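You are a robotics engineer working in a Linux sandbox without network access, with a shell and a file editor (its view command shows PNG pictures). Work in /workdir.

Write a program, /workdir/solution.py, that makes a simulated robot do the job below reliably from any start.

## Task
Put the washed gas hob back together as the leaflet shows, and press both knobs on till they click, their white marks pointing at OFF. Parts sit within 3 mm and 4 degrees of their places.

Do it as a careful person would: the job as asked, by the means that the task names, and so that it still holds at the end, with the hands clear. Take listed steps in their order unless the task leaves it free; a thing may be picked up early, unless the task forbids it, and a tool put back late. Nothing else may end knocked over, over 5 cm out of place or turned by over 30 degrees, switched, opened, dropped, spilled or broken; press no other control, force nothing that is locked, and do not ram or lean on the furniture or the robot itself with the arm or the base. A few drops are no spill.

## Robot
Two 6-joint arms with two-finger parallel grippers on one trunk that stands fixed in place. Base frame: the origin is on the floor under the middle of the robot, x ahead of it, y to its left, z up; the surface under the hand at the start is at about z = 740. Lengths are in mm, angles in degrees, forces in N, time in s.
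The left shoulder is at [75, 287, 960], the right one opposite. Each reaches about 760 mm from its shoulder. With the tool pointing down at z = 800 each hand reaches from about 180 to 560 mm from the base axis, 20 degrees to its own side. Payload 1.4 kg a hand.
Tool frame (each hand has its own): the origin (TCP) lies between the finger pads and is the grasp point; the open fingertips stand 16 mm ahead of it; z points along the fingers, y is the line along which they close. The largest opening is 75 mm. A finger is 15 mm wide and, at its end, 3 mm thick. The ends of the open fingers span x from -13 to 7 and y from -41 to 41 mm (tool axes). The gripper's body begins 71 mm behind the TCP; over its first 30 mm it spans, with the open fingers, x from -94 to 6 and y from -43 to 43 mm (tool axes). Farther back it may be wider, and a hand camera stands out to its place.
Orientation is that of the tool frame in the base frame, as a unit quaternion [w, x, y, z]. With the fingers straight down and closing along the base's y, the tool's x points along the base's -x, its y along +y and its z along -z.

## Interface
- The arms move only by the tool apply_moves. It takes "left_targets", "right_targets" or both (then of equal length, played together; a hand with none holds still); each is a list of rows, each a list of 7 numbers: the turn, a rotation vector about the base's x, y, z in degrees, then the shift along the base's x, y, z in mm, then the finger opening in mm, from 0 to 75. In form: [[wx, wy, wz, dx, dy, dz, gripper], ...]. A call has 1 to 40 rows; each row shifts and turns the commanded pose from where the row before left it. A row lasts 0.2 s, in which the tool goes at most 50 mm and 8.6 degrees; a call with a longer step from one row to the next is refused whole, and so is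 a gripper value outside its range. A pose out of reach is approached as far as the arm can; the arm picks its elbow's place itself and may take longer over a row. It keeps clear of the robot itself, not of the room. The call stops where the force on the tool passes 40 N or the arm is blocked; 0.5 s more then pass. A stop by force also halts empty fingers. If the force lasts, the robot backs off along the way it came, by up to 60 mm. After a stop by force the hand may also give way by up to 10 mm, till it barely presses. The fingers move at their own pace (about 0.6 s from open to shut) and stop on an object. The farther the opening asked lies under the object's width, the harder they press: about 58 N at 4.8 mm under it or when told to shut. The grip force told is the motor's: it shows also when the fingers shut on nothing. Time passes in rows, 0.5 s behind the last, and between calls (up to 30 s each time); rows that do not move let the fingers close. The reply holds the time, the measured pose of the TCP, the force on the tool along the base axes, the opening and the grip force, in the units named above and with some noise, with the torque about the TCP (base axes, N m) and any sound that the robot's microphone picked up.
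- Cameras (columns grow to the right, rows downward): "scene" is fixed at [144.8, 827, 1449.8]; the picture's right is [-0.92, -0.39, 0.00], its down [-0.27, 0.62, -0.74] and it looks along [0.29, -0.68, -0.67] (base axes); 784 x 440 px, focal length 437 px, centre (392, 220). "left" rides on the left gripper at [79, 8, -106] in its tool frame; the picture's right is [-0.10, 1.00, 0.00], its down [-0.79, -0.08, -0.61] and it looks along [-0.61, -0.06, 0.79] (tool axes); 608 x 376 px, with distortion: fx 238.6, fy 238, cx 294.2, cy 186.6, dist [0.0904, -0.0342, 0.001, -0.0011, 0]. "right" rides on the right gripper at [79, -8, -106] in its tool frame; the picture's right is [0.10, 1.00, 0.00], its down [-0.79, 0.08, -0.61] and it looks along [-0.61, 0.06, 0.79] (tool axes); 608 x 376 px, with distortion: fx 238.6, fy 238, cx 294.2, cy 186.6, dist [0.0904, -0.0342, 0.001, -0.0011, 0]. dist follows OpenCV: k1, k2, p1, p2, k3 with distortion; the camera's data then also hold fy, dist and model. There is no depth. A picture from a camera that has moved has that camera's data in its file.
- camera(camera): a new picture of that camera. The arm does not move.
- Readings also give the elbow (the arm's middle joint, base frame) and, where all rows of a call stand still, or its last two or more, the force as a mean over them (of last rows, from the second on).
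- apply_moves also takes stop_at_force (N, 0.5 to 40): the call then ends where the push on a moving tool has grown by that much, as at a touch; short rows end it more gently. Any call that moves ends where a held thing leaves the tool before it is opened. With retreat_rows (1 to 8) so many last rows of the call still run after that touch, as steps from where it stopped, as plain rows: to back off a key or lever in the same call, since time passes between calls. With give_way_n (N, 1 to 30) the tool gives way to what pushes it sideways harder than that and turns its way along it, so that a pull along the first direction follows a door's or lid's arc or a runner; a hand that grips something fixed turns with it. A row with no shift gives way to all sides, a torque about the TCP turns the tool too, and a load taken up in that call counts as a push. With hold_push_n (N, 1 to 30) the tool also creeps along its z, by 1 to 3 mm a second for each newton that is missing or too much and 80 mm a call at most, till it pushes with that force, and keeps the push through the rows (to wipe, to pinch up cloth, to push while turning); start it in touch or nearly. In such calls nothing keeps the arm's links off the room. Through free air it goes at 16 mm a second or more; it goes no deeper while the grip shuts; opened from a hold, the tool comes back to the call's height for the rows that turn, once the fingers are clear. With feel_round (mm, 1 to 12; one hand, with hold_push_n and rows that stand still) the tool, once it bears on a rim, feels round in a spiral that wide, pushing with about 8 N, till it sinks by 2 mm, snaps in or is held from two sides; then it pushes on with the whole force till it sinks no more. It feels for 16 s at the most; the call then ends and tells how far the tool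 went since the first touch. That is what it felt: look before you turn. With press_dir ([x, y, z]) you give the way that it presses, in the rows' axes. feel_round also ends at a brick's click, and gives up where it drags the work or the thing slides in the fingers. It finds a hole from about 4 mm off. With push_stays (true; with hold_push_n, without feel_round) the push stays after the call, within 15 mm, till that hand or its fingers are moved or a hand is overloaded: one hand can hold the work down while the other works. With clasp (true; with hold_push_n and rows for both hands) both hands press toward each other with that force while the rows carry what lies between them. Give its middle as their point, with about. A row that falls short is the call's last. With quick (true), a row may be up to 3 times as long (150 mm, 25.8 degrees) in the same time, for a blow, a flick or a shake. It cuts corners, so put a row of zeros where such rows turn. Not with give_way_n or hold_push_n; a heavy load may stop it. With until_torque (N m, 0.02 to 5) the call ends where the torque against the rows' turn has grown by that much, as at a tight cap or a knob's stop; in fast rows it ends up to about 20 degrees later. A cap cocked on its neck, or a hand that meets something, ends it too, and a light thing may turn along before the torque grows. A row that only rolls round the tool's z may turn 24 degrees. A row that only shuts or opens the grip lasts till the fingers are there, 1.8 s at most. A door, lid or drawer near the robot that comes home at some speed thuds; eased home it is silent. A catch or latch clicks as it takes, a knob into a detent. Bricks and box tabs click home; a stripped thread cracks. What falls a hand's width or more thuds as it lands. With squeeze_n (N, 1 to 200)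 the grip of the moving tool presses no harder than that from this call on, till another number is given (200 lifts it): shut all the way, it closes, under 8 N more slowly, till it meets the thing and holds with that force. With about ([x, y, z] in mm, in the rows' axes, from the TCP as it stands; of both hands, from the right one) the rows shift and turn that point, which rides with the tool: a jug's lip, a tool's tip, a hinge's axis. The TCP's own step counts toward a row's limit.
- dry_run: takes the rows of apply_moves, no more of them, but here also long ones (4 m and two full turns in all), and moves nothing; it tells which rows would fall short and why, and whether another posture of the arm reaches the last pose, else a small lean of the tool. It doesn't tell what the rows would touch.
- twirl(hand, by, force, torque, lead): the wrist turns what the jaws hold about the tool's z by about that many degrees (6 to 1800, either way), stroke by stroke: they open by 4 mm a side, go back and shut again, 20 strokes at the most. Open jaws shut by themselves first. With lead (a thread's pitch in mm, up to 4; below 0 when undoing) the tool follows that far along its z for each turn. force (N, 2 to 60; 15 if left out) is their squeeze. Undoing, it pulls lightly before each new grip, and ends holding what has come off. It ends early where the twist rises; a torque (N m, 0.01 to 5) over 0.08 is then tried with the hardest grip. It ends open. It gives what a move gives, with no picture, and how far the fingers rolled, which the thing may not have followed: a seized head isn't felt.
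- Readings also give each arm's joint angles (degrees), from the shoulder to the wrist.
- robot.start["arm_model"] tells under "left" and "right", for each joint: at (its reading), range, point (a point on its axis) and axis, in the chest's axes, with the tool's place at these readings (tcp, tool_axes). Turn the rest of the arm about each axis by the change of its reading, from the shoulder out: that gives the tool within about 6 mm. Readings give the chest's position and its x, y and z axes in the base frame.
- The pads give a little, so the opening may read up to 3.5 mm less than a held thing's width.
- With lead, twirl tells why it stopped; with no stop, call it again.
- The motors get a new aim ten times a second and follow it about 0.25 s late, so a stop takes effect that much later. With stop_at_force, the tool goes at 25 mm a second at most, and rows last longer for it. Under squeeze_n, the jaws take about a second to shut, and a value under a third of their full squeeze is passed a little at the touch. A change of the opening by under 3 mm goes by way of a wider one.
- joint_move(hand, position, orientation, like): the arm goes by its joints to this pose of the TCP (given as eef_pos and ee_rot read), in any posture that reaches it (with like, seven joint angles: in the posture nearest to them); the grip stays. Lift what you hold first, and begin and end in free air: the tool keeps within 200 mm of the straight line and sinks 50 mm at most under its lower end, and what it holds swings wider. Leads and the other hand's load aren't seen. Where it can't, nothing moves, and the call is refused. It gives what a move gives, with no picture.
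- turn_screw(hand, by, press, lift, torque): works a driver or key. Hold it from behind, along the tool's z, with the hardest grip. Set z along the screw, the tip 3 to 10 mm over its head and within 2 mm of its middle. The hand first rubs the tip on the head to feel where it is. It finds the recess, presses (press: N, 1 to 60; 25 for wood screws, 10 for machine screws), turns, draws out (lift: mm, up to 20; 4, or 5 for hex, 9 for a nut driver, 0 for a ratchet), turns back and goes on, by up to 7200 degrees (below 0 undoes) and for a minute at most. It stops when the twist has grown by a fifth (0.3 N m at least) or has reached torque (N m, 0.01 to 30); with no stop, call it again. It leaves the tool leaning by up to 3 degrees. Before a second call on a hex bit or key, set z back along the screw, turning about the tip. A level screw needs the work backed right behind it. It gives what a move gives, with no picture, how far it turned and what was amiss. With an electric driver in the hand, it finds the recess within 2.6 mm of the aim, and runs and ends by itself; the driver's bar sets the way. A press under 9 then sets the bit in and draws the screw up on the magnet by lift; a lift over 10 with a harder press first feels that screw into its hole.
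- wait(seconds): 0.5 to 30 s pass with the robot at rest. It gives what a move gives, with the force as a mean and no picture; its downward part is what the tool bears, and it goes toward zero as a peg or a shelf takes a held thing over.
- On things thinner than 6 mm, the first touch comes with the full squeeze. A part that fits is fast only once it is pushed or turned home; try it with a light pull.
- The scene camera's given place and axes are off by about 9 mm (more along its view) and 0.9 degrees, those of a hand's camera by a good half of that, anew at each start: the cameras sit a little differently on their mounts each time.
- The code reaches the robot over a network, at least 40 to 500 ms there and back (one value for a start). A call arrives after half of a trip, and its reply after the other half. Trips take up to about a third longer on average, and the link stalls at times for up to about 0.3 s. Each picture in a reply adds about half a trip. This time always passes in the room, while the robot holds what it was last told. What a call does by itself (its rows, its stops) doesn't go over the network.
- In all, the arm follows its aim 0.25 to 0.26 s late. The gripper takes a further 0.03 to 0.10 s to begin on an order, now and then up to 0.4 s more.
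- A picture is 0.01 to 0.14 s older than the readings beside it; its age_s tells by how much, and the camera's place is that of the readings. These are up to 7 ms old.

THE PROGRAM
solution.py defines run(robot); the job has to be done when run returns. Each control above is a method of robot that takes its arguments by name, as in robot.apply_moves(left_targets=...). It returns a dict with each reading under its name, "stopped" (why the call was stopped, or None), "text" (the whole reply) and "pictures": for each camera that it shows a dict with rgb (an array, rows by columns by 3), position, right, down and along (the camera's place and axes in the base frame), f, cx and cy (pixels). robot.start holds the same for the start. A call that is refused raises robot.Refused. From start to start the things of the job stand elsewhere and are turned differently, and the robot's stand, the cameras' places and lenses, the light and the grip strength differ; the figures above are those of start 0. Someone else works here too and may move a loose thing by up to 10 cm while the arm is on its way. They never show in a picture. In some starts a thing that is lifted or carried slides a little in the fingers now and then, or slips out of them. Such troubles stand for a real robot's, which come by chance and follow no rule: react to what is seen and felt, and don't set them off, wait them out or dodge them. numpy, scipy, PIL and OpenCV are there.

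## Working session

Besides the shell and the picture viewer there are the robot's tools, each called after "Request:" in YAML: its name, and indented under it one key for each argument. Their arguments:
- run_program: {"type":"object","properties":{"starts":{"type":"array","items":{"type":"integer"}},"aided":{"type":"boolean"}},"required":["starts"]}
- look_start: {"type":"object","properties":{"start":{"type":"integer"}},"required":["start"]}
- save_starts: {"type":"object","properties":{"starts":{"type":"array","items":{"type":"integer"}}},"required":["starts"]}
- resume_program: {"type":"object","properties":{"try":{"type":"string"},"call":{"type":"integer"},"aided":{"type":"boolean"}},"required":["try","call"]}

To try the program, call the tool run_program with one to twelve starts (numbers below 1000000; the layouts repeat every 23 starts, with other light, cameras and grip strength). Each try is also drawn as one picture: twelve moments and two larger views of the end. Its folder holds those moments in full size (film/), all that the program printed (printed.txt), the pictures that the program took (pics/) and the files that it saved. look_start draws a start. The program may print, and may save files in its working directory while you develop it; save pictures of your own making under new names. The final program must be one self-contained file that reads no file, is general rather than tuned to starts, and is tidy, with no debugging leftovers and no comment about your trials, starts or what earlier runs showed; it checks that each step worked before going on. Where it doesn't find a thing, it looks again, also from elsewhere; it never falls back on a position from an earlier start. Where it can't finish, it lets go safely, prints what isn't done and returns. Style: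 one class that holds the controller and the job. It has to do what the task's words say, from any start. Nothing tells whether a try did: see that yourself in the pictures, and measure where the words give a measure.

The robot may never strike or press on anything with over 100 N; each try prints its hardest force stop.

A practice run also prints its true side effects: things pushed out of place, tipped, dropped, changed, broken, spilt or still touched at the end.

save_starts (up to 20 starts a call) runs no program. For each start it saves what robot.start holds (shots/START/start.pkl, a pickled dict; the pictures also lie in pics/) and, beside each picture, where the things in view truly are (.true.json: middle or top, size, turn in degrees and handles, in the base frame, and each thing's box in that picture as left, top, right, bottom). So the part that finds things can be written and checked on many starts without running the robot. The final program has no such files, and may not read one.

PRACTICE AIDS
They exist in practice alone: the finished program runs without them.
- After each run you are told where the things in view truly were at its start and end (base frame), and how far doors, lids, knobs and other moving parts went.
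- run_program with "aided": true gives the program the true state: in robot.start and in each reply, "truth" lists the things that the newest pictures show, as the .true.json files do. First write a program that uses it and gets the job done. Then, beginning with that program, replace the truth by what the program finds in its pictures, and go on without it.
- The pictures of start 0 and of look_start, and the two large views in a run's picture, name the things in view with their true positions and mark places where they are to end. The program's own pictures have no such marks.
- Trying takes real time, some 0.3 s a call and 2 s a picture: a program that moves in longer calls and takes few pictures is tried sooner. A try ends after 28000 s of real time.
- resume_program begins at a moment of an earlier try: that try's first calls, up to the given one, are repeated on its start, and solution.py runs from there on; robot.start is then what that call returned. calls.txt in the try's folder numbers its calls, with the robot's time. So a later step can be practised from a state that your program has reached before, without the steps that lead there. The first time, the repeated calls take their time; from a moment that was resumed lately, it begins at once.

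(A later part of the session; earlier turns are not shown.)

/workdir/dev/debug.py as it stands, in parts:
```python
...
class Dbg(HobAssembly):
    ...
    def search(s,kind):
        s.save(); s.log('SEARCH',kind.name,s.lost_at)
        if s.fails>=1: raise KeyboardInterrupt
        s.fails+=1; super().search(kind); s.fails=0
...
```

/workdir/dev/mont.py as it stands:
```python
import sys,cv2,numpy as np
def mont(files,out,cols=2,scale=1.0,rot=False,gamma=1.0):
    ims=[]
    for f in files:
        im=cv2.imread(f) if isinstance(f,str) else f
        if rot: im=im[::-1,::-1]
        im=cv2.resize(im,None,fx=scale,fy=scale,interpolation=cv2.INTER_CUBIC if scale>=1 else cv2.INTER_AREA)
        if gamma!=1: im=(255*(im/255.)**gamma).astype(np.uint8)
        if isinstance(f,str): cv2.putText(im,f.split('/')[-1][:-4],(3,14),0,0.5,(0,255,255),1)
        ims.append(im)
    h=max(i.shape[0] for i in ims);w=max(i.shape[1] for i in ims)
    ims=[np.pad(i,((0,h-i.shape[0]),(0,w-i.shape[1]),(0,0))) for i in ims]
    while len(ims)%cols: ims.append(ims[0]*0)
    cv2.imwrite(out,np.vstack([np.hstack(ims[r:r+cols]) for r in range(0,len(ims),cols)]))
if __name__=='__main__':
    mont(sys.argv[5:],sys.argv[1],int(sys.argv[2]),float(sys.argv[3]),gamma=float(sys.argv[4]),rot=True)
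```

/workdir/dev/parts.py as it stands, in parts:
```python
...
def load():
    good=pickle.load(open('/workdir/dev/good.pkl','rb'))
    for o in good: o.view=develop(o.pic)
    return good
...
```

```bash
cd /workdir && cat dev/arm.py | sed -n 1,138p
```

```text
from geo import *
# ---------------------------------------------------------------- the arms

DOWN = np.diag([-1.0, 1.0, -1.0])
SHOULDER_OFFSET, UPPER_ARM, FOREARM, FOREARM_CRANK, WRIST = 20.0, 264.0, 252.2, np.radians(13.76), 74.0
WRIST_TO_TCP = np.array([44.0, 0.0, 167.0])
# The elbow is kept well bent, since a stretched arm is unsteady and falls short of its readings.
JOINT_LOW, JOINT_HIGH = np.radians([[-100, -30, 31, -88, -88, -118], [100, 118, 168, 88, 88, 118]])


def facing(azimuth, tilt):
    """The tool's axes: pointing down, then tilted forward and swung to the azimuth."""
    return rot([0, 0, np.radians(azimuth)]) @ rot([0, -np.radians(tilt), 0]) @ DOWN


def forward(shoulder, q):
    """The tool's pose at joint angles q (swing, shoulder, elbow, pitch, roll, twist)."""
    bends = np.array([q[1], q[1] + q[2] - FOREARM_CRANK, q[1] + q[2] + q[3]])
    links = np.array([UPPER_ARM, FOREARM, WRIST])
    swing = rot([0, 0, q[0]])
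    axes = swing @ rot([0, bends[2] - np.pi, 0]) @ rot([q[4], 0, 0]) @ rot([0, 0, q[5]]) @ DOWN
    wrist = swing @ [SHOULDER_OFFSET + links @ np.sin(bends), 0, links @ np.cos(bends)]
    return pose(shoulder + wrist + axes @ WRIST_TO_TCP, axes)


def inverse(shoulder, tool):
    """The joint angles for a pose of the tool; beyond reach, the elbow's falls under its range."""
    x, y, z = tool[:3, 3] - tool[:3, :3] @ WRIST_TO_TCP - shoulder
    swing = np.arctan2(y, x)
    m = rot([0, 0, -swing]) @ tool[:3, :3] @ DOWN
    pitch = np.pi + np.arctan2(m[0, 2], m[2, 2])
    out, up = np.hypot(x, y) - SHOULDER_OFFSET - WRIST * np.sin(pitch), z - WRIST * np.cos(pitch)
    cosine = (out * out + up * up - UPPER_ARM ** 2 - FOREARM ** 2) / (2 * UPPER_ARM * FOREARM)
    bend = np.arccos(np.clip(cosine, -1, 1))
    lift = np.arctan2(out, up) - np.arctan2(FOREARM * np.sin(bend), UPPER_ARM + FOREARM * np.cos(bend))
    elbow = bend + FOREARM_CRANK - max(cosine - 1, 0)
    return np.array([swing, lift, elbow, pitch - lift - elbow, -np.arcsin(m[1, 2]), np.arctan2(m[1, 0], m[1, 1])])


# An arm's calibration: what lies between its readings and the truth, with the values and spreads expected.
# OFFSETS, SAG and PLAY act on the joints; BASE, MOUNT and LOCAL nudge the shoulder, the camera and the tool.
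OFFSETS, SAG, PLAY, BASE, MOUNT, LOCAL, LENGTH = (*[slice(6 * i, 6 * i + 6) for i in range(6)], 36)
EXPECTED = np.r_[np.zeros(12), np.radians([-.15, 0, 0, 0, -.07, 0]), np.zeros(18), -2.0]
DOUBT = np.r_[np.radians([1, 1, 1, 3.5, 3.5, 3.5]),
              np.radians([0, .3, .3, .5, .3, 0]),
              np.radians([.08, .03, .03, .08, .08, .1]),
              30, 30, 10, np.radians([1, 1, 6]),
              3.5, 3.5, 8, np.radians([.5, .5, .5]),
              .5, .5, .5, np.radians([.12, .12, .12]),
              3.0]
SURPRISE = np.r_[np.zeros(18), 3, 3, 0, np.radians([0, 0, .7]), np.zeros(6), 3, 3, 3, np.radians([.4, .4, .4]), 0]
PLAY_WIDTH = np.radians(.15)
STIFFNESS = np.array([80, 80, 80, 10, 10, 10]) * 1000.0      # N mm for each radian that a joint is off its aim


def levers(q):
    """A measure of the arm's own weight on each joint."""
    upper, fore, hand = np.sin([q[1], q[1] + q[2] - FOREARM_CRANK, q[1] + q[2] + q[3]])
    return np.array([0, upper + fore + .4 * hand, fore + .4 * hand, hand, np.sin(q[4]), 0])


def friction_lag(q):
    """By how much each moving joint trails its aim."""
    return np.radians([.24, .17 + .33 * levers(q)[1], .33, .47, .43, .38])


def yielding(q, point, heading=(0, 0, -1)):
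    """How far the joints give way for each newton that pulls at this point of the tool."""
    rates = forward(0, q)[:3, :3] @ jacobian(lambda angles: forward(0, angles) @ pose(point), q)[:3]
    return heading @ rates / STIFFNESS


def droop(q, play, x):
    """By how much the true joint angles lie above their readings."""
    return x[OFFSETS] + x[SAG] * levers(q) + x[PLAY] * play


def true_tool(arm, q, x):
    """The tool's true pose at the joint readings q, by the calibration x."""
    tool = forward(0, q + droop(q, arm.play, x)) @ pose((0, 0, x[LENGTH]))
    return nudged(pose(arm.shoulder), x[BASE]) @ nudged(tool, x[LOCAL])


def joints_for(arm, tool):
    """The joint readings at which the tool truly has this pose."""
    x = arm.calibration
    tool = inv(nudged(pose(arm.shoulder), x[BASE])) @ tool @ inv(nudged(pose((0, 0, x[LENGTH])), x[LOCAL]))
    q = inverse(0, tool)
    return q - droop(q - x[OFFSETS], arm.play, x)


def rates_of(arm, frame):
    """How a frame that rides on the tool shifts and turns with each joint, along and about the world's axes."""
    axes = (true_tool(arm, arm.q, arm.calibration) @ frame)[:3, :3]
    return np.kron(np.eye(2), axes) @ jacobian(lambda q: true_tool(arm, q, arm.calibration) @ frame, arm.q)


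def room_in_joints(q):
    """Degrees from the nearest joint limit."""
    return np.degrees(np.minimum(q - JOINT_LOW, JOINT_HIGH - q).min(-1))


FINGERTIP, PAD = 16.4, np.array([-1.0, 0.0, 10.0])
HAND_BODY = solid(box(HAND, (-94, 7), (-66, 66), (-102, -57), pitch=80))
BODY_FRONT, BODY_SIDE, BODY_TOP = 162, 450, 863         # the plate that carries the arms
BODY = solid(box(HAND, (-100, BODY_FRONT + 5), (-BODY_SIDE, BODY_SIDE), (820, BODY_TOP + 2), pitch=500))


@lru_cache(maxsize=200)
def fingers(opening):
    tip = [(6, 0, 16.4), (6, 2.6, 16.4), (-6.1, 0, 15.4), (6, 7.4, -10.8), (6, 0, -10.8), (-20, 1, -2)]
    root = [(-6.1, 0, 15.4), (6, 7.4, -10.8), (6, 0, -10.8), (6, 22.4, -46.4), (6, 24.2, -59), (6, 3, -59),
            (-48.5, 1.5, -23), (-66, 3, -38), (-66, 3, -59)]
    return solid(*[hull(HAND, [(x, side * (y + opening / 2), z) for x, y, z in corners])
                   for side in (1, -1) for corners in (tip, root)])


def hand_balls(arm, opening):
    """Balls (x, y, z, radius) that stand for the hand; the first twelve make the ends of the fingers."""
    finger = [(5, 1.5, 15, 1.5), (-6, 1.5, 15, 1.5), (4, 3, 3, 2.5), (-17, 2, 6, 2), (2, 4, -10, 4), (-27, 2, -3, 2),
              (0, 8, -24, 7), (-3, 12, -42, 10), (-38, 3, -13, 3), (-48, 3, -23, 3), (-64, 4, -40, 4)]
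    body = [(x, y, z, 12) for x in (-84, -44, -4) for y in (-54, -18, 18, 54) for z in (-70, -95)]
    camera = [(*arm.mount[:3, 3] + [9, 0, -13], 22), (40, 0, -110, 16)]
    motor = [(-44, 0, -130, 42), (-44, 0, -175, 42)]
    both = [(x, side * (y + opening / 2), z, r) for x, y, z, r in finger for side in (1, -1)]
    return np.array(both + body + camera + motor)


def wrist_ball(q):
    """The ball, in the tool's frame, that stands for the motor ahead of the wrist."""
    return [*(rot([0, 0, -q[5]]) @ [60, 0, 0] @ DOWN - WRIST_TO_TCP), 48]


def grasp_pose(kind, stand, bearing, tilt, grip):
    """The tool's pose for gripping a part that stands at this pose."""
    axes, t = facing(0, tilt), np.radians(tilt)
    spot = stand @ pose(yaw=bearing) @ pose((*grip[:2], kind.tip), rot([np.radians(grip[2]), 0, 0]))
    return spot @ pose((-(axes @ PAD)[0], 0, FINGERTIP * np.cos(t) + 6 * abs(np.sin(t))), axes)
```

```bash
cd /workdir && python3 - <<'E'
import re,glob,ast
for f in sorted(glob.glob('runs/04[89]_*/log.txt')):
    L=open(f).read().split('\n')
    for i,l in enumerate(L):
        if ' NEAR ' in l:
            m=re.search(r'NEAR (.*) views (\d+) (\d+) near (\[.*?\]) truth (.*) cpu (\d+) (\w+)',l)
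            c=[x for x in L[i+1:i+13] if 'CAND' in x]
            try: T=ast.literal_eval(m[5])
            except: T=None
            out=[]
            for x in c:
                mm=re.search(r'q ([-\d.]+) \[(.*?)\] lean (\d+)',x); p=[float(v) for v in mm[2].split()]
                d=sum((a-b)**2 for a,b in zip(p,T[0]))**.5 if T else -1
                out.append((float(mm[1]),round(d),int(mm[3])))
            good=[o for o in out if o[1]<8 and T and abs(o[2]-T[1])<15][:1]; bad=[o for o in out if not(o[1]<8 and T and abs(o[2]-T[1])<15)][:1]
            print(f[5:17],m[1][:18].ljust(18),m[2],T,m[7],'good',good,'bad',bad)
E
```

```text
048_start321 drip ring          1 ([569.0, 101.0, 813.0], 17) found good [] bad [(0.54, 9, 17)]
049_start322 drip ring          18 ([380.0, 445.0, 748.0], 0) found good [(0.73, 5, 0)] bad [(0.23, 15, 17)]
049_start322 drip ring          34 ([484.0, -181.0, 798.0], 0) found good [(0.64, 5, 0)] bad [(0.45, 8, 5)]
049_start322 large burner crown 47 ([291.0, -238.0, 749.0], 0) found good [(0.81, 6, 0)] bad [(0.64, 9, 173)]
049_start322 large burner crown 53 ([432.0, -80.0, 799.0], 0) found good [(0.77, 5, 0)] bad [(0.6, 8, 170)]
049_start322 small burner crown 68 ([248.0, 314.0, 749.0], 180) found good [(0.63, 4, 170)] bad [(0.25, 4, 156)]
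049_start322 small burner crown 81 ([341.0, 79.0, 749.0], 180) found good [(0.66, 7, 166)] bad [(0.36, 7, 0)]
049_start323 drip ring          18 ([650.0, 52.0, 798.0], 0) found good [] bad [(0.79, 15, 0)]
049_start323 drip ring          33 ([611.0, -305.0, 763.0], 17) found good [] bad [(0.58, 19, 17)]
049_start323 large burner crown 59 ([528.0, -39.0, 799.0], 0) found good [] bad [(0.91, 16, 0)]
049_start323 small burner crown 73 ([586.0, 31.0, 803.0], 22) found good [] bad [(0.74, 15, 18)]
049_start323 large burner cap   97 ([649.0, 54.0, 822.0], 0) found good [] bad [(0.53, 143, 0)]
049_start324 drip ring          19 ([615.0, 61.0, 813.0], 17) found good [] bad [(0.5, 15, 17)]
049_start324 drip ring          35 ([413.0, -446.0, 748.0], 0) found good [] bad [(0.74, 23, 0)]
049_start324 large burner crown 53 ([607.0, 18.0, 819.0], 0) found good [] bad [(0.82, 16, 0)]
049_start324 small burner crown 73 ([615.0, -154.0, 811.0], 0) found good [] bad [(0.69, 21, 18)]
049_start324 large burner cap   90 ([395.0, 235.0, 748.0], 180) found good [] bad [(0.93, 13, 179)]
049_start324 large burner cap   98 ([404.0, 431.0, 748.0], 180) found good [] bad [(0.86, 10, 178)]
049_start324 large burner cap   104 ([590.0, 528.0, 8.0], 180) missing good [] bad [(0.25, 851, 105)]
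049_start324 large burner cap   117 ([590.0, 528.0, 8.0], 180) missing good [] bad [(0.37, 1198, 69)]
049_start324 large burner cap   129 ([590.0, 528.0, 8.0], 180) missing good [] bad [(0.31, 1197, 108)]
049_start325 drip ring          18 ([476.0, 329.0, 748.0], 0) found good [] bad [(0.7, 9, 0)]
049_start325 drip ring          34 ([303.0, -387.0, 748.0], 0) found good [] bad [(0.75, 17, 0)]
049_start325 large burner crown 53 ([270.0, -250.0, 749.0], 0) found good [] bad [(0.86, 15, 0)]
049_start325 small burner crown 73 ([444.0, 174.0, 799.0], 0) found good [] bad [(0.82, 11, 0)]
049_start325 large burner cap   90 ([245.0, 294.0, 748.0], 180) found good [] bad [(0.67, 8, 179)]
049_start325 large burner cap   99 ([426.0, 0.0, 801.0], 172) found good [] bad [(0.91, 13, 172)]
049_start325 large burner cap   108 ([291.0, 271.0, 748.0], 180) found good [] bad [(0.94, 9, 179)]
049_start325 large burner cap   118 ([423.0, 6.0, 798.0], 180) found good [] bad [(1.0, 12, 178)]
049_start325 large burner cap   128 ([318.0, 346.0, 748.0], 0) found good [] bad [(0.98, 9, 178)]
049_start325 large burner cap   132 ([272.0, 385.0, 748.0], 0) found good [(0.83, 7, 0)] bad [(0.95, 8, 0)]
049_start325 small burner cap   146 ([518.0, -85.0, 822.0], 0) found good [] bad [(0.57, 136, 0)]
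049_start325 small burner cap   154 ([518.0, -85.0, 822.0], 0) found good [] bad [(0.64, 157, 75)]
049_start326 drip ring          18 ([517.0, 66.0, 798.0], 0) found good [(0.35, 7, 8)] bad [(0.45, 10, 0)]
049_start326 drip ring          34 ([422.0, -329.0, 774.0], 32) found good [] bad [(0.74, 9, 32)]
049_start326 large burner crown 50 ([517.0, 68.0, 811.0], 0) found good [] bad [(0.64, 11, 0)]
049_start326 small burner crown 71 ([524.0, -87.0, 811.0], 54) found good [] bad [(0.47, 8, 116)]
049_start326 small burner crown 81 ([271.0, -294.0, 749.0], 180) found good [] bad [(0.82, 8, 175)]
049_start326 small burner crown 90 ([388.0, -42.0, 812.0], 90) found good [] bad [(0.9, 9, 90)]
049_start326 small burner crown 98 ([392.0, -34.0, 799.0], 0) found good [] bad [(0.91, 10, 0)]
049_start326 large burner cap   113 ([515.0, 88.0, 829.0], 0) found good [] bad [(0.51, 160, 19)]
049_start327 drip ring          18 ([569.0, 308.0, 775.0], 32) found good [] bad [(0.7, 11, 33)]
049_start327 drip ring          32 ([626.0, -14.0, 798.0], 0) found good [] bad [(0.75, 12, 0)]
049_start327 large burner crown 55 ([618.0, 160.0, 819.0], 0) found good [] bad [(0.74, 10, 0)]
049_start327 small burner crown 71 ([534.0, 330.0, 749.0], 0) found good [] bad [(0.85, 11, 0)]
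049_start327 large burner cap   88 ([626.0, 172.0, 822.0], 0) found good [] bad [(0.54, 166, 112)]
049_start328 drip ring          18 ([567.0, 172.0, 811.0], 15) found good [(0.56, 2, 15)] bad [(0.25, 27, 10)]
049_start328 drip ring          33 ([586.0, -65.0, 798.0], 0) found good [(0.64, 2, 0)] bad [(0.17, 20, 9)]
049_start328 large burner crown 51 ([382.0, -250.0, 749.0], 0) found good [(0.87, 3, 0)] bad [(0.75, 8, 170)]
049_start328 small burner crown 68 ([551.0, 45.0, 799.0], 180) found good [(0.58, 3, 172)] bad [(0.43, 15, 179)]
049_start328 small burner crown 112 ([395.0, 385.0, 749.0], 0) found good [(0.91, 1, 0)] bad [(0.77, 8, 157)]
049_start328 large burner cap   132 ([358.0, 162.0, 748.0], 0) found good [(0.95, 2, 0)] bad [(0.97, 7, 178)]
049_start328 large burner cap   142 ([402.0, -263.0, 748.0], 180) found good [(0.93, 3, 179)] bad [(0.71, 5, 0)]
049_start328 large burner cap   150 ([354.0, -213.0, 748.0], 180) found good [(0.87, 3, 179)] bad [(0.62, 5, 0)]
049_start328 large burner cap   160 ([313.0, 238.0, 748.0], 180) found good [(0.95, 3, 179)] bad [(0.69, 5, 0)]
049_start328 large burner cap   171 ([381.0, -214.0, 748.0], 180) found good [(0.9, 2, 179)] bad [(0.65, 7, 0)]
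049_start328 large burner cap   178 ([385.0, -221.0, 748.0], 180) found good [(0.95, 3, 178)] bad [(0.69, 5, 0)]
049_start328 large burner cap   186 ([357.0, -216.0, 748.0], 180) found good [(0.91, 3, 179)] bad [(0.72, 5, 0)]
049_start329 drip ring          18 ([484.0, 140.0, 798.0], 0) found good [(0.69, 4, 0)] bad [(0.28, 9, 7)]
049_start329 drip ring          33 ([469.0, -261.0, 775.0], 33) found good [(0.67, 4, 33)] bad [(0.39, 119, 47)]
049_start329 large burner crown 45 ([201.0, -179.0, 749.0], 0) found good [(0.77, 4, 0)] bad [(0.7, 9, 173)]
049_start329 large burner crown 61 ([486.0, 60.0, 811.0], 0) found good [(0.58, 4, 0)] bad [(0.53, 3, 20)]
049_start329 small burner crown 77 ([275.0, 183.0, 749.0], 180) found good [(0.8, 4, 175)] bad [(0.4, 3, 163)]
049_start329 small burner crown 85 ([299.0, -476.0, 762.0], 90) found good [(0.86, 4, 90)] bad [(0.59, 4, 73)]
049_start329 small burner crown 93 ([316.0, -445.0, 749.0], 0) found good [(0.89, 5, 0)] bad [(0.69, 6, 30)]
049_start329 large burner cap   108 ([407.0, 80.0, 798.0], 180) found good [(0.88, 4, 178)] bad [(0.57, 6, 0)]
049_start329 large burner cap   114 ([407.0, 80.0, 798.0], 180) found good [(0.9, 4, 179)] bad [(0.57, 6, 0)]
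049_start329 large burner cap   123 ([258.0, -488.0, 748.0], 180) found good [(0.89, 6, 179)] bad [(0.77, 6, 0)]
049_start329 large burner cap   132 ([287.0, -513.0, 748.0], 180) found good [(0.84, 6, 178)] bad [(0.8, 5, 0)]
049_start329 large burner cap   142 ([258.0, -507.0, 748.0], 180) found good [(0.86, 7, 178)] bad [(0.79, 5, 0)]
049_start329 large burner cap   152 ([279.0, -515.0, 748.0], 180) found good [(0.84, 6, 179)] bad [(0.78, 5, 0)]
049_start329 large burner cap   162 ([329.0, -439.0, 748.0], 0) found good [(0.93, 4, 0)] bad [(0.92, 9, 179)]
```

```bash
cd /workdir && cat /tmp/loc.py /tmp/v.py /tmp/full.py; grep -n "def scan" -A42 dev/geo.py
```

```text
import sys,time; sys.path.insert(0,'/workdir/dev')
from off import *
class J(HobAssembly):
    def __init__(s): pass
def setup(run,ns):
    vs=[view(run,n) for n in ns]; j=J(); d=vs[0].d
    j.hob=d['hob']; j.front=j.hob@pose(yaw=0 if j.hob[0,1]>0 else 180)
    j.parts=[SimpleNamespace(kind=KINDS[k],place=p,seat=s,flat=s is None,quality=1) for k,p,l,s in d['parts']]
    for v in vs: v.arm=SimpleNamespace(load=None)
    return j,vs
def truth(vs,kind,near):
    T=[t for v in vs for t in v.d['truth'] if t['name']==kind.name]
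    return min(T,key=lambda t:np.hypot(*(np.array(t['centre'])[:2]-near[:2]))) if T else None
def test(run,ns,ki,near,show=4):
    j,vs=setup(run,ns); k=KINDS[ki]; near=np.array(near,float)
    j.parts=[p for p in j.parts if not(p.kind is k and p.seat is None and np.hypot(*(p.place[:2,3]-near[:2]))<70)]
    t=time.time(); g=j.fallen(vs,k,near); t1=time.time(); F=[j.measure(vs,k,p) for p in g]
    T=truth(vs,k,near); print(run,k.name,'%.1f+%.1fs'%(t1-t,time.time()-t1),T and (T['centre'],T['tilt']))
    for i in sorted(range(len(F)),key=lambda i:-F[i].quality)[:show]:
        f=F[i]; print('  #%d q %.2f'%(i,f.quality),apply(f.place,(0,0,k.height/2)),'lean %.0f'%lean_of(f.place),'under %.1f'%underside(k,f.place))
    return j,vs,F
import sys; sys.path.insert(0,'/workdir/dev')
from off import *
run=sys.argv[1]; ims=[]
for n in map(int,sys.argv[3:]):
    v=view(run,n); k=int(sys.argv[2]); i=[j for j,p in enumerate(v.d['parts']) if p[0]==k]; i=min(i,key=lambda j:np.linalg.norm(v.things[j][1][:3,3]-v.tool[:3,3]))
    m,p=v.things[i]; r=KINDS[k].radius*1.5
    ims.append(np.vstack([crop(v,p@pose((0,0,KINDS[k].height/2)),r,260),crop(v,p@pose((0,0,KINDS[k].height/2)),r,260,[(m,p)],others=v.hand)]))
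cv2.imwrite('/tmp/p.png',np.hstack(ims))
import sys; sys.path.insert(0,'/workdir/dev')
from off import *
run=sys.argv[1]; ims=[]
for n in map(int,sys.argv[2:]):
    v=view(run,n); im=draw(v,v.hobthing+v.things,others=v.hand,k=2,crop=False); im=cv2.resize(im,None,fx=.65,fy=.65,interpolation=cv2.INTER_AREA); cv2.putText(im,str(n),(3,14),0,.5,(0,255,255),1); ims.append(im)
if len(ims)%2: ims.append(0*ims[0])
cv2.imwrite('/tmp/p.png',np.vstack([np.hstack(ims[i:i+2]) for i in range(0,len(ims),2)]))
342:def scan(view, slope, model, place, span):
343-    """Slides the model over a level plane. Gives how well it matches at best (up to 1), and that pose."""
344-    edges = visible_edges(view, model, place, ())
345-    if len(edges.points) < 16:
346-        return 0.0, place
347-    some = np.linspace(0, len(edges.points) - 1, 56).astype(int)
348-    normals, sense = flatten(place, edges.points[some], edges.tangents[some])[1], edges.sense[some]
349-    steps = np.arange(-span, span, np.linalg.norm(place[:3, 3]) / 110)
350-    shifts = np.stack(np.meshgrid(steps, steps), -1).reshape(-1, 2) @ view.camera[:2, :3]
351-    p = np.float32(apply(place, edges.points[some])) + np.float32(shifts)[:, None]
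352-    found = sample(slope, pixels(view, p[..., :2] / np.maximum(p[..., 2:], 1)))
353-    across = found[..., 0] * normals[:, 0] + found[..., 1] * normals[:, 1]
354-    along = found[..., 1] * normals[:, 0] - found[..., 0] * normals[:, 1]
355-    score = np.average(across * np.where(sense == 0, across, np.abs(across) * sense) - along ** 2, 1, edges.sure[some])
356-    return score.max(), pose(shifts[score.argmax()]) @ place
357-
358-
359-def dark_spots(view, others):
360-    """Image-plane places of the most marked small spots that are darker than all around them."""
361-    light, depths = np.log(view.grey + 10), []
362-    for radius in (4, 6, 9, 13, 18):
363-        circle = cv2.circle(np.zeros((2 * radius + 1,) * 2, np.uint8), (radius, radius), radius, 1)
364-        around = cv2.erode(cv2.GaussianBlur(light, (0, 0), 1), circle)
365-        depths.append(around - cv2.GaussianBlur(light, (0, 0), radius / 4))
366-    depth = cv2.GaussianBlur(np.max(depths, axis=0), (0, 0), 1) * uncovered(view, others)
367-    rows, columns = np.nonzero((depth == cv2.dilate(depth, np.ones((11, 11)))) & (depth > .15))
368-    return unbend(view, np.c_[columns, rows][np.argsort(-depth[rows, columns])[:40]])
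```

```bash
cd /workdir && python3 /tmp/full.py 049_start326 113 114 115 && cp /tmp/p.png /tmp/p1.png && python3 /tmp/full.py 049_start323 97 98 99; cat dev/off.py; sed -n 200,341p dev/geo.py
```

```text
"""Offline access to the views that debug.py saved."""
import sys,glob,pickle; sys.path.insert(0,'/workdir/dev')
from job import *
from util import draw,fitsize,bundle
from mont import mont
np.set_printoptions(precision=2,suppress=True,linewidth=200)
def view(run,n):
    f=f'/workdir/runs/{run}/v/%03d'%n; d=pickle.load(open(f+'.pkl','rb')); rgb=cv2.imread(f+'.png')[...,::-1]
    v=develop({**d['lens'],'rgb':rgb}); v.raw=rgb; v.d=d; v.camera=d['camera']; v.tool=d['tool']; v.n=n; v.run=run
    v.hand=v.robot=[(fingers(round(d['width']*2)/2),v.tool),(HAND_BODY,v.tool),(BODY,inv(v.camera))]
    v.hobthing=[(HOB,inv(v.camera)@d['hob'])] if d['hob'] is not None else []
    v.things=[(KINDS[k].model,inv(v.camera)@p) for k,p,_,_ in d['parts']]
    return v
def views(run): return [view(run,int(f[-7:-4])) for f in sorted(glob.glob(f'/workdir/runs/{run}/v/[0-9]*.pkl'))]
def state(run,i=0): return pickle.load(open(sorted(glob.glob(f'/workdir/runs/{run}/v/state*.pkl'),key=lambda f:int(f.split('state')[-1][:-4]))[i],'rb'))
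def crop(v,place,r,size=300,things=None,gamma=.7,others=()):
    uv=pixels(v,place[:2,3]/place[2,3]); s=r*240/place[2,3]+5; k=size/(2*s)
    im=(255*np.clip(v.rgb/200,0,1)**gamma).astype('u1')[...,::-1].copy()
    A=np.array([[-k,0,size/2+k*uv[0]],[0,-k,size/2+k*uv[1]]]); im=cv2.warpAffine(im,A,(size,size),flags=cv2.INTER_CUBIC)
    for i,(m,p) in enumerate(things or []):
        e=visible_edges(v,m,p,list(others)+[t for j,t in enumerate(things) if j!=i])
        if len(e.points):
            for q,sn in zip(pixels(v,flatten(p,e.points,e.tangents)[0])@A[:,:2].T+A[:,2],e.sense): cv2.circle(im,(int(q[0]*8),int(q[1]*8)),9,(0,255,0) if sn else (255,0,255),-1,shift=3)
    cv2.putText(im,str(v.n),(3,14),0,.5,(0,255,255),1); return im
                           centre=np.array([picture["cx"], picture["cy"]]), dist=picture.get("dist", np.zeros(5)))


def pixels(view, xy):
    """Pixel places of image-plane points (x / z, y / z)."""
    k1, k2, p1, p2, k3 = view.dist
    x, y = xy[..., 0], xy[..., 1]
    r2 = np.minimum(x * x + y * y, 2.6)
    scale = 1 + r2 * (k1 + r2 * (k2 + r2 * k3))
    bent = np.stack([x * scale + 2 * p1 * x * y + p2 * (r2 + 2 * x * x),
                     y * scale + 2 * p2 * x * y + p1 * (r2 + 2 * y * y)], -1)
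    return bent * view.f + view.centre


def unbend(view, uv):
    """Image-plane points of pixel places."""
    xy = (uv - view.centre) / view.f
    for _ in range(8):
        xy = xy + .9 * (uv - pixels(view, xy)) / view.f
    return xy


def in_frame(view, uv, margin=3):
    return ((uv > margin) & (uv < np.array(view.grey.shape[::-1]) - 1 - margin)).all(-1)


def sample(plane, uv):
    return cv2.remap(plane, uv.astype(np.float32), None, cv2.INTER_LINEAR, borderMode=cv2.BORDER_REPLICATE)


def flatten(place, points, tangents):
    """Image-plane places and normals of edge points, and their depths."""
    p, t = apply(place, points), tangents @ place[:3, :3].T
    xy = p[:, :2] / np.maximum(p[:, 2:], 1)
    along = unit(t[:, :2] - xy * t[:, 2:])
    return xy, np.c_[-along[:, 1], along[:, 0]], p[:, 2]


def visible_edges(view, model, place, others, clearance=3.0):
    """The model's edge points that the camera sees, with the sense of the contrast expected across them."""
    points, tangents = edges_of(model, inv(place)[:3, 3])
    xy, normals, z = flatten(place, points, tangents)
    index = np.flatnonzero((z > 20) & in_frame(view, pixels(view, xy)))
    xy, normals, z = xy[index], normals[index] / view.f[0], z[index]
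    sides = np.vstack([xy - .7 * normals, xy + .7 * normals])
    depth, tone = (a.reshape(2, -1) for a in cast_all([(model, place), *others], sides))
    own = cast_all([(model, place)], np.vstack([xy, sides]))[0].reshape(3, -1)
    wide = np.vstack([xy - clearance * normals, xy + clearance * normals])
    cover = cast_all(others, wide)[0].reshape(2, -1)
    sense = np.sign(SHADE[tone[1]] - SHADE[tone[0]])
    keep = (own[0] > z - .8) & (np.abs(own[1:] - z).min(0) < 4 + z / 40) & (cover.min(0) > z - 2)
    keep &= (depth.max(0) > z - 4) & (SHADE[tone].max(0) > 0)
    index = index[keep]
    return SimpleNamespace(index=index, points=points[index], tangents=tangents[index], sense=sense[keep],
                           brass=((tone == BRASS).any(0) & (SHADE[tone].min(0) > 0))[keep],
                           sure=np.where((sense == 0) | (SHADE[tone].max(0) < 2), .3, 1)[keep])


def share_in_frame(view, model, place):
    return in_frame(view, pixels(view, flatten(place, model.points, model.tangents)[0])).mean()


def share_in_sight(view, model, place, others):
    """The share of the model's edges in the picture that these other things leave in sight."""
    left, whole = (len(visible_edges(view, model, place, things).points) for things in (others, ()))
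    return left / max(whole, 1)


def edge_profiles(view, edges, place, reach):
    """The contrast in the expected sense along each edge point's normal, at half-pixel steps."""
    xy, normals, _ = flatten(place, edges.points, edges.tangents)
    steps = np.arange(-2 * reach - 2, 2 * reach + 3) / 2
    uv = pixels(view, xy[:, None] + normals[:, None] * steps[:, None] / view.f[0])
    values = np.where(edges.brass[:, None], sample(view.blue, uv), sample(view.grey, uv))
    slope = (values[:, 2:] - values[:, :-2]) * in_frame(view, uv[:, 1:-1], 0)
    return xy, normals, steps[1:-1], np.where(edges.sense[:, None] == 0, np.abs(slope), slope * edges.sense[:, None])


def match_edges(view, edges, place, reach):
    """Where each edge lies in the picture (image plane), its normal, and the weight of that find."""
    xy, normals, steps, slope = edge_profiles(view, edges, place, reach)
    left, mid, right = slope[:, :-2], slope[:, 1:-1], slope[:, 2:]
    merit = np.where((mid >= left) & (mid > right) & (mid > 2.5), np.sqrt(np.abs(mid)), 0)
    merit *= np.exp(-.5 * (steps[1:-1] / (.7 * reach)) ** 2)
    best = np.arange(len(xy)), merit.argmax(1)
    bend = np.minimum(left[best] - 2 * mid[best] + right[best], -1e-6)
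    shift = steps[1:-1][best[1]] + np.clip(.25 * (left[best] - right[best]) / bend, -.5, .5)
    weight = (merit[best] > 0) * np.clip(mid[best] / 14, 0, 1) * np.where(edges.sense == 0, .6, 1)
    return xy + normals * shift[:, None] / view.f[0], normals, weight


def edge_errors(view, place, points, found, normals):
    """Pixel distances from model points to their finds, and their rates with a nudge of the pose."""
    p = apply(place, points)
    xy = p[:, :2] / p[:, 2:]
    rate = np.c_[normals, -(normals * xy).sum(1)] * view.f[0] / p[:, 2:] @ place[:3, :3]
    return ((found - xy) * normals).sum(1) * view.f[0], np.c_[rate, np.cross(points, rate)]


def fit(view, model, place, prior, others=(), reaches=(8, 5, 3, 2, 2), start=None):
    """Fits the model's pose in the camera to the picture's edges, held to `place` by the information `prior`.

    Gives the pose, the information that the picture adds, and the share and count of edge points that agree.
    """
    now = place if start is None else start
    failed = SimpleNamespace(place=now, info=np.zeros((6, 6)), share=0.0, count=0, seen=0)
    for reach in reaches:
        edges = visible_edges(view, model, now, others)
        if len(edges.points) < 8:
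            return failed
        found, normals, weight = match_edges(view, edges, now, reach)
        swell = 0.0     # blur moves every dark-to-light edge a little toward one side
        for scale in np.array([.6, .4, .3, .25]) * reach:
            error, rate = edge_errors(view, now, edges.points, found, normals)
            error, rate = error - swell * edges.sense, np.c_[rate, edges.sense]
            w = weight / (1 + (error / scale) ** 2) ** 2 * .25 / scale ** 2
            info = rate.T @ (rate * w[:, None])
            info[6, 6] += 25
            pull = rate.T @ (w * error) + np.r_[prior @ offset(now, place), -25 * swell]
            step = np.linalg.solve(info + np.pad(prior, (0, 1)), pull)
            now, swell = nudged(now, step), swell + step[6]
    agree = (np.abs(error) < 1) & (weight > .15)
    return SimpleNamespace(place=now, info=info[:6, :6] - np.outer(info[6, :6], info[6, :6]) / info[6, 6],
                           share=np.average(agree, weights=edges.sure), count=agree.sum(), seen=len(agree))


def slopes(view, others, brass):
    """The picture's brightness slopes, cut to a length under 1, and zero where these known things are in sight."""
    smooth = cv2.GaussianBlur(view.blue if brass else view.grey, (0, 0), 1.0)
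    slope = np.dstack([cv2.Sobel(smooth, cv2.CV_32F, 1, 0), cv2.Sobel(smooth, cv2.CV_32F, 0, 1)]) / 8
    slope /= np.sqrt((slope ** 2).sum(2, keepdims=True) + 2.0 ** 2)
    return cv2.copyMakeBorder((slope * uncovered(view, others)[..., None])[1:-1, 1:-1], 1, 1, 1, 1, cv2.BORDER_CONSTANT)


def uncovered(view, things):
    """A mask of the pixels in which none of these things is in sight."""
    rows, columns = view.grey.shape
    uv = np.stack(np.meshgrid(np.arange(1.5, columns, 4), np.arange(1.5, rows, 4)), -1)
    free = np.isinf(cast_all(things, unbend(view, uv.reshape(-1, 2)))[0]).reshape(uv.shape[:2])
    return cv2.erode(cv2.resize(np.uint8(free), (columns, rows), interpolation=cv2.INTER_NEAREST), np.ones((5, 5)))
```

View /tmp/p1.png

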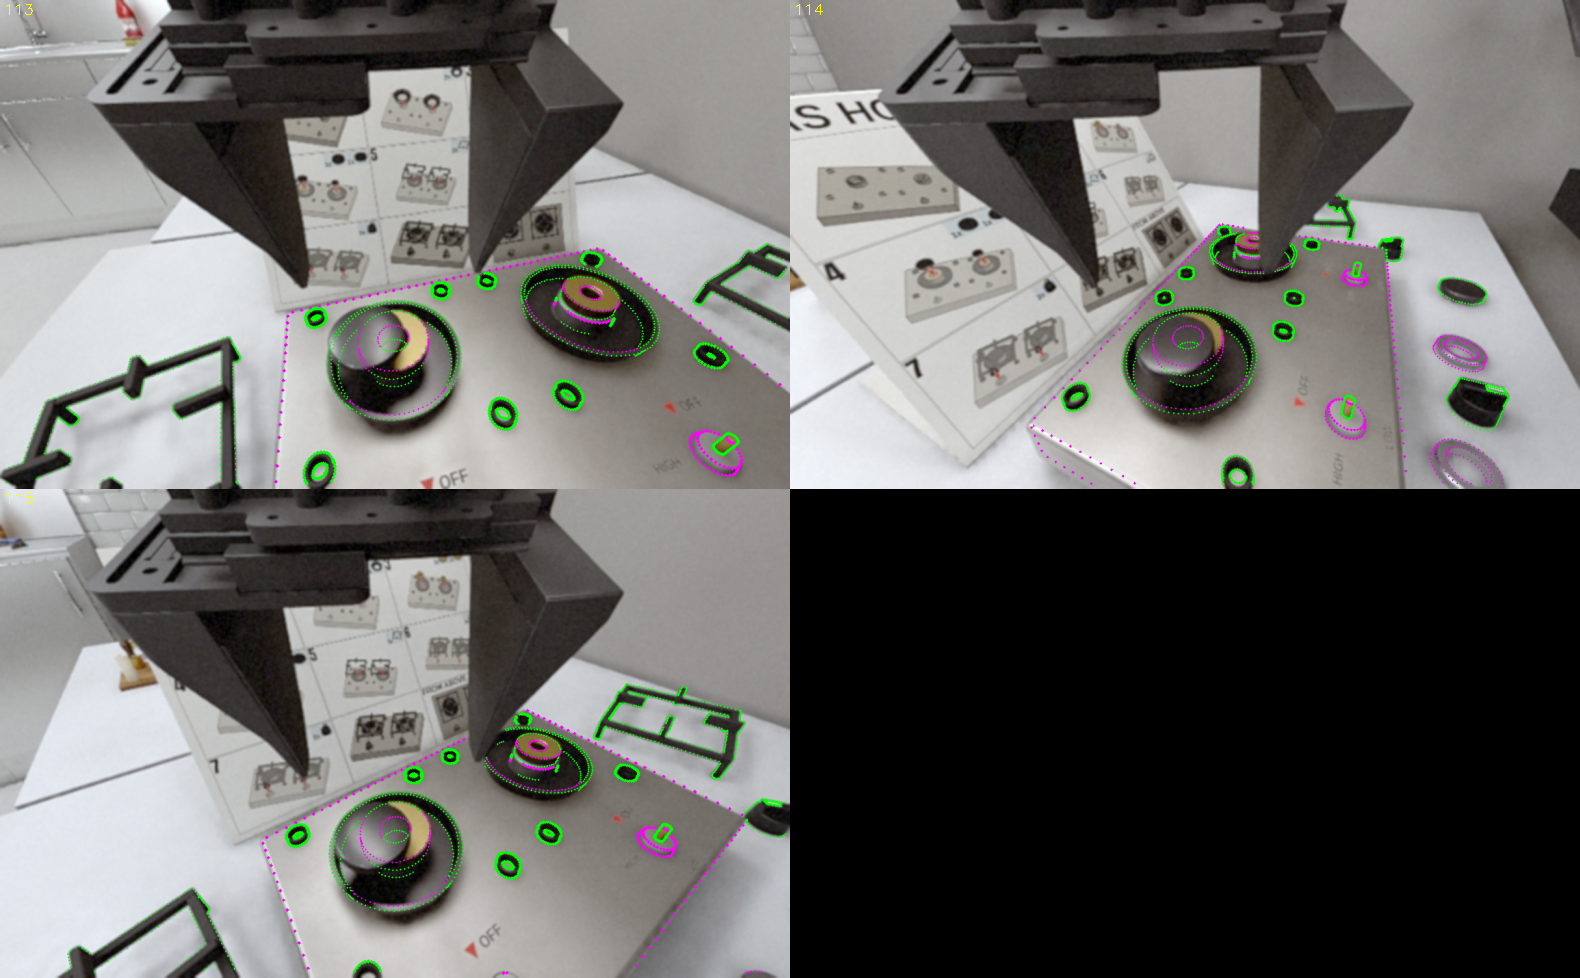

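```bash
cd /workdir && python3 - <<'E'
import pickle,glob,numpy as np
last={}
for f in sorted(glob.glob('runs/049_start328/v/[0-9]*.pkl'))[60:]:
    d=pickle.load(open(f,'rb')); n=int(f[-7:-4])
    for t in d['truth']:
        if t['name'] in('drip ring','large burner crown','pan support','gas hob'):
            key=t['name']; c=tuple(t['centre'])+(t['tilt'],)
            if c not in last.setdefault(key,set()): last[key].add(c); print(n,key,c)
E
dev/sm 049_start328 CAND 150 | sed -n 14,70p
```

```text
61 gas hob (548.0, 27.0, 776.0, 0)
61 drip ring (579.0, 122.0, 798.0, 0)
61 large burner crown (577.0, 120.0, 847.0, 0)
61 pan support (609.0, 336.0, 765.0, 0)
61 drip ring (587.0, -64.0, 798.0, 0)
61 pan support (602.0, -322.0, 765.0, 0)
62 large burner crown (580.0, 121.0, 832.0, 1)
63 large burner crown (578.0, 122.0, 812.0, 0)
64 large burner crown (578.0, 122.0, 811.0, 0)
82 drip ring (578.0, 123.0, 798.0, 0)
103 drip ring (579.0, 123.0, 798.0, 0)
109 drip ring (576.0, 123.0, 803.0, 5)
110 drip ring (449.0, 439.0, 796.0, 96)
110 large burner crown (553.0, 266.0, 749.0, 180)
110 pan support (579.0, 409.0, 765.0, 0)
111 drip ring (458.0, 447.0, 796.0, 101)
112 drip ring (543.0, 248.0, 8.0, 0)
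146 354 NEAR large burner crown views 51 53 near [ 389.2 -251.7  850.2] truth ([382.0, -250.0, 749.0], 0) cpu 13 found
146 354 PLAN large burner crown left lean 0 tilt 45 az -30 cost 4.3 to [576.2 123.4 802. ] [(10)]
174 422 PLAN small burner crown right lean 0 tilt 45 az 70 cost 3.4 to [584.8 -62.4 802. ] [(5)]
185 455 DROP small burner crown 0.74 [566.8  -5.4 846.2]
187 457 TROUBLE dropped on purpose
195 471 NEAR small burner crown views 68 70 near [570.3  -3.4 851.8] truth ([551.0, 45.0, 799.0], 180) cpu 12 found
195 471 PLAN small burner crown right lean 172 tilt 44 az 70 cost 28.5 to [ 381.8 -248.2  748.5] [(0), (29)]
195 471 RIGHTING to lean 84
217 518 TROUBLE the right hand does not come to rest at the small burner crown
231 545 PLAN small burner crown right lean 179 tilt 50 az 20 cost 28.3 to [ 381.8 -248.2  748.5] [(0), (29)]
231 545 RIGHTING to lean 85
253 580 TROUBLE the right hand does not come to rest at the small burner crown
255 584 PLAN small burner crown left lean 178 tilt 50 az 20 cost 28.9 to [383.6 409.6 748.8] [(0), (29)]
255 584 RIGHTING to lean 85
278 629 TROUBLE the left hand does not come to rest at the small burner crown
281 633 PLAN small burner crown left lean 179 tilt 50 az -20 cost 29.9 to [383.6 409.6 748.8] [(0), (29)]
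281 633 RIGHTING to lean 84
303 681   REPLY ['heard: thud']
311 700   REPLY ['heard: thud']
316 709 NEAR small burner crown views 112 114 near [390.7 414.4 790.1] truth ([395.0, 385.0, 749.0], 0) cpu 13 found
316 709 PLAN small burner crown left lean 0 tilt 45 az 50 cost 3.9 to [584.8 -62.4 802. ] [(0)]
349 773 PLAN large burner cap left lean 0 tilt 27 az -30 cost 2.0 to [576.2 123.4 814. ] [(11)]
358 791 DROP large burner cap 0.34 [358.6 162.7 861.6]
359 792   REPLY ['heard: thud']
360 794 TROUBLE dropped on purpose
368 810 NEAR large burner cap views 132 134 near [362.3 161.3 864.6] truth ([358.0, 162.0, 748.0], 0) cpu 14 found
368 810 PLAN large burner cap right lean 178 tilt 50 az 50 cost 23.7 to [ 380.5 -246.7  757.4] [(0), (29)]
368 810 RIGHTING to lean 83
397 895 NEAR large burner cap views 142 144 near [ 381.6 -250.8  767.6] truth ([402.0, -263.0, 748.0], 180) cpu 13 found
397 895 PLAN large burner cap right lean 179 tilt 44 az 40 cost 25.3 to [ 380.5 -246.7  757.4] [(0), (29)]
397 895 RIGHTING to lean 89
420 961 NEAR large burner cap views 150 152 near [ 384.4 -253.1  769.1] truth ([354.0, -213.0, 748.0], 180) cpu 14 found
420 961 PLAN large burner cap left lean 179 tilt 44 az -50 cost 25.1 to [329.7 281.9 756.7] [(0), (7)]
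420 961 RIGHTING to lean 90
449 1043 NEAR large burner cap views 160 162 near [333.7 287.5 769.6] truth ([313.0, 238.0, 748.0], 180) cpu 13 found
449 1043 PLAN large burner cap right lean 179 tilt 44 az 50 cost 25.7 to [ 380.5 -246.7  757.4] [(0), (29)]
449 1043 RIGHTING to lean 90
480 1128 NEAR large burner cap views 171 173 near [ 386.4 -253.6  768.4] truth ([381.0, -214.0, 748.0], 180) cpu 13 found
480 1128 PLAN large burner cap left lean 179 tilt 44 az -40 cost 24.8 to [329.7 281.9 756.7] [(0), (7)]
480 1128 RIGHTING to lean 89
493 1171 TROUBLE the left arm was stopped: stopped in row 11 (left hand): the held thing left the tool; the commanded pose is now the measured one
504 1200 NEAR large burner cap views 178 180 near [ 387.6 -224.   933. ] truth ([385.0, -221.0, 748.0], 180) cpu 14 found
504 1200 PLAN large burner cap right lean 178 tilt 44 az -30 cost 25.3 to [ 380.5 -246.7  757.4] [(0), (29)]
504 1200 RIGHTING to lean 88
527 1266 NEAR large burner cap views 186 188 near [ 383.7 -252.2  768.3] truth ([357.0, -216.0, 748.0], 180) cpu 14 found
527 1266 PLAN large burner cap left lean 179 tilt 44 az -50 cost 24.8 to [329.7 281.9 756.7] [(0), (7)]
527 1266 RIGHTING to lean 90
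552 1338 VERDICT [('drip ring', (131.3), -790.0, 0, 0), ('large burner crown', (146.6), -62.0, 0, 180), ('large burner cap', (289.2), -74.0, 0, 180), 
552 1338 END real 1442s cpu 246
```

```bash
cd /workdir && W=150 dev/lg 049_start328 195 306 "bias.*zzz|examine" | grep -vE "^[0-9]+ look" | awk 'NR<=22 || NR>=58' ; python3 /tmp/full.py 049_start328 72 74 108 109
```

```text
195 NEAR small burner crown views 68 70 near [570.3 -3.4 851.8] truth ([551.0, 45.0, 799.0], 180) cpu 12 found
195 CAND q 0.58 [549.7 47.7 799.3] lean 172 
195 CAND q 0.43 [541.7 40.8 809.4] lean 179 
195 CAND q 0.31 [549.4 47.8 799.4] lean 166 
195 CAND q 0.18 [541.7 36.1 803.4] lean 36 
195 CAND q 0.07 [549.9 48. 792.] lean 0 
195 CAND q -0.00 [536.9 38.1 809.7] lean 141 
195 CAND q -0.16 [551.6 47.3 791.5] lean 17 
195 PLAN small burner crown right lean 172 tilt 44 az 70 cost 28.5 to [381.8 -248.2 748.5] [np.int64(0), np.int64(29)]
195 RIGHTING to lean 84
196 cross right [547.3 39.8 854.1] err [-3.4 1.9 -0.8]
198 drive [1.9 0.6 -16.6] err [2.8 -2.9 2.3] bias [-0. -0.2 0.4 -0.5 -0. 0.]
199 drive [-0.8 -0. -34.1] err [2.7 1.8 8.9] bias [-0. 0.1 0.6 -0.6 -0. 0.]
201 drive [-3.3 -1.7 -10.1] err [4.8 2.6 6.2] bias [-0. 0.3 0.4 0.1 -0. 0.]
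203 drive [-5. -2.3 -6.1] err [4.6 2.4 6.2] bias [-0. 0.4 0.4 0.5 -0. 0.]
205 drive [-6.8 -2.6 -8.9] err [7.7 1.2 8.5] bias [0. 0.5 0.9 0.7 -0. 0.]
207 drive [-8.8 -3.6 -11.6] err [8.9 3. 11.5] bias [0. 0.7 1. 1.4 -0. 0.]
209 drive [-11.5 -2.7 -14.1] err [10.6 2.8 13.4] bias [0. 1. 1.2 1.8 -0. 0.]
211 drive [-12.7 -2.8 -14.1] err [12.1 2.8 14.1] bias [0. 1.2 1.3 1.8 -0. 0.]
213 drive [-12.7 -3.3 -14.8] err [12.6 3.3 14.4] bias [0.1 1.2 1.3 1.8 -0. 0.]
215 drive [-12.9 -3.9 -14.3] err [12.8 4. 14.6] bias [0.1 1.2 1.3 1.8 -0. 0.]
217 drive [-12.6 -3.9 -14.7] err [12.9 3.9 14.8] bias [0.1 1.2 1.5 1.8 -0. 0.]
255 drive [0.2 -0.1 39.9] err [0.5 -0.3 -14.2] bias [0.2 0.5 0.5 -1.4 -0. 0.]
255 PLAN small burner crown left lean 178 tilt 50 az 20 cost 28.9 to [383.6 409.6 748.8] [np.int64(0), np.int64(29)]
255 RIGHTING to lean 85
256 cross right [220. -362.5 1020.] err [5.7 -1.7 -2.5]
257 cross left [542. 44.3 852.9] err [-0.7 0.3 2.9]
259 drive [0.1 -0.4 -20.8] err [0.6 -1. 3.5] bias [0.1 -0.3 0.4 -0.5 -0.1 0.]
260 drive [-0.5 0.7 -31.6] err [2.1 -2.9 9.6] bias [0.1 0.1 0.5 -0.6 -0.1 0.]
262 drive [-1.9 3.3 -11.] err [0.7 -6.3 6.4] bias [0.2 0.3 0.6 -0.4 -0.1 0.]
264 drive [-0.7 6.8 -7.] err [-0.9 -4.4 1.] bias [0.2 0.2 0.7 -0.5 -0.1 0.]
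266 drive [1.6 5.9 -0.8] err [-2.3 -5.2 0.4] bias [0.3 0.3 0.7 -0.4 -0.1 0.]
268 drive [3.9 7.2 -0.7] err [-1.3 -6.9 1.2] bias [0.3 0.3 0.6 -0.2 -0.1 0.]
270 drive [1.4 10.5 -1.2] err [-1.2 -10. 1.4] bias [0.5 0.4 0.6 0.3 -0.1 0.]
272 drive [1.5 12.4 -2.2] err [-3.3 -10.7 2.3] bias [0.6 0.6 0.6 0.3 -0.1 0.]
273 trim [1.6 3.6] None
274 drive [1.3 3.5 1.7] err [-0.2 -4. -0.8] bias [0.6 0.6 0.6 0.3 0.4 0.]
276 drive [3.6 12.1 -3.] err [-3.8 -11.5 1.9] bias [0.6 0.7 0.4 0.5 0.4 0.]
278 drive [3.5 12.2 -3.] err [-4. -11.8 2.9] bias [0.6 0.9 0.5 0.3 0.4 0.]
278 TROUBLE the left hand does not come to rest at the small burner crown
278 RECOVER left None 65.8
279 REPLY ["left hand out of reach, approached as far as the arm can: row 1 (row 1: the arm can't take that pose from this posture; short by 0 mm and 
279 fingers 75 75.0 moved [-0.5 -3.9 1.8]
281 drive [-1.6 -2.5 39.5] err [-2.4 12.8 -15.2] bias [0.3 0.5 -0. 0.4 0.4 0.]
281 RECOVER right None 75.0
281 PLAN small burner crown left lean 179 tilt 50 az -20 cost 29.9 to [383.6 409.6 748.8] [np.int64(0), np.int64(29)]
281 RIGHTING to lean 84
282 cross left [542.1 50. 852.8] err [-0. 4.3 -4.5]
284 drive [-1.2 -7.9 -13.] err [-0.7 1.5 -3.4] bias [0.2 0.2 0.1 -0. 0.4 0.]
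285 drive [0.7 -1.4 -25.] err [2.7 -1.4 2.3] bias [0.2 0.2 0.2 0.3 0.4 0.]
287 drive [-3.8 -1.8 -2.3] err [2. 3.5 2.6] bias [0.2 0.3 0.2 0.3 0.4 0.]
289 drive [-0.3 -0.7 -2.9] err [2.2 0.7 3.1] bias [0.2 0.4 0.2 0.3 0.4 0.]
291 drive [-3.6 -0.6 -4.5] err [5.9 3.6 4.2] bias [0.1 0.4 0.2 0.6 0.4 0.]
293 drive [-7.2 -5.5 -5.4] err [2.6 3. 5.3] bias [0. 0.7 0.2 0.6 0.4 0.]
295 drive [-2.2 -2.8 -6.4] err [3.8 1.6 6.1] bias [0.1 0.9 0.2 0.8 0.4 0.]
297 drive [-4.5 -1.6 -7.5] err [4.8 1.5 7.4] bias [0.1 1.1 0.2 0.9 0.4 0.]
299 fingers 0 45.9 moved [2.6 5.7 -0.2]
300 drive [0.5 0.9 24.9] err [-2.2 1.8 -13.8] bias [0.1 0.5 0.2 1.1 0.4 0.]
301 load q 0.66 0.69 [0 0.2 0.4 | 0.1 -0.3 0.0] 
301 PUT small burner crown False
303 REPLY ['heard: thud']
303 cross left [386.3 401.3 792.] err [-3. 1.9 9.7]
304 load q 0.66 0.71 [-0.1 0.1 0.9 | -0.3 -0.5 0.0] off [-32.8 -9.5 5.7 | 1.5 -1.9 0.5]
305 drive [2.5 0.4 -26.2] err [1.5 6.4 21.6] bias [0.1 1.1 -0. -0.9 -1. -0.5]
306 press [-0.6 0.2 -12.2] err [3.6 3.7 10.3] bias [0.1 1.1 -0. -0.9 -1. -0.5] F [-2.7 -1.9 5.7]
```

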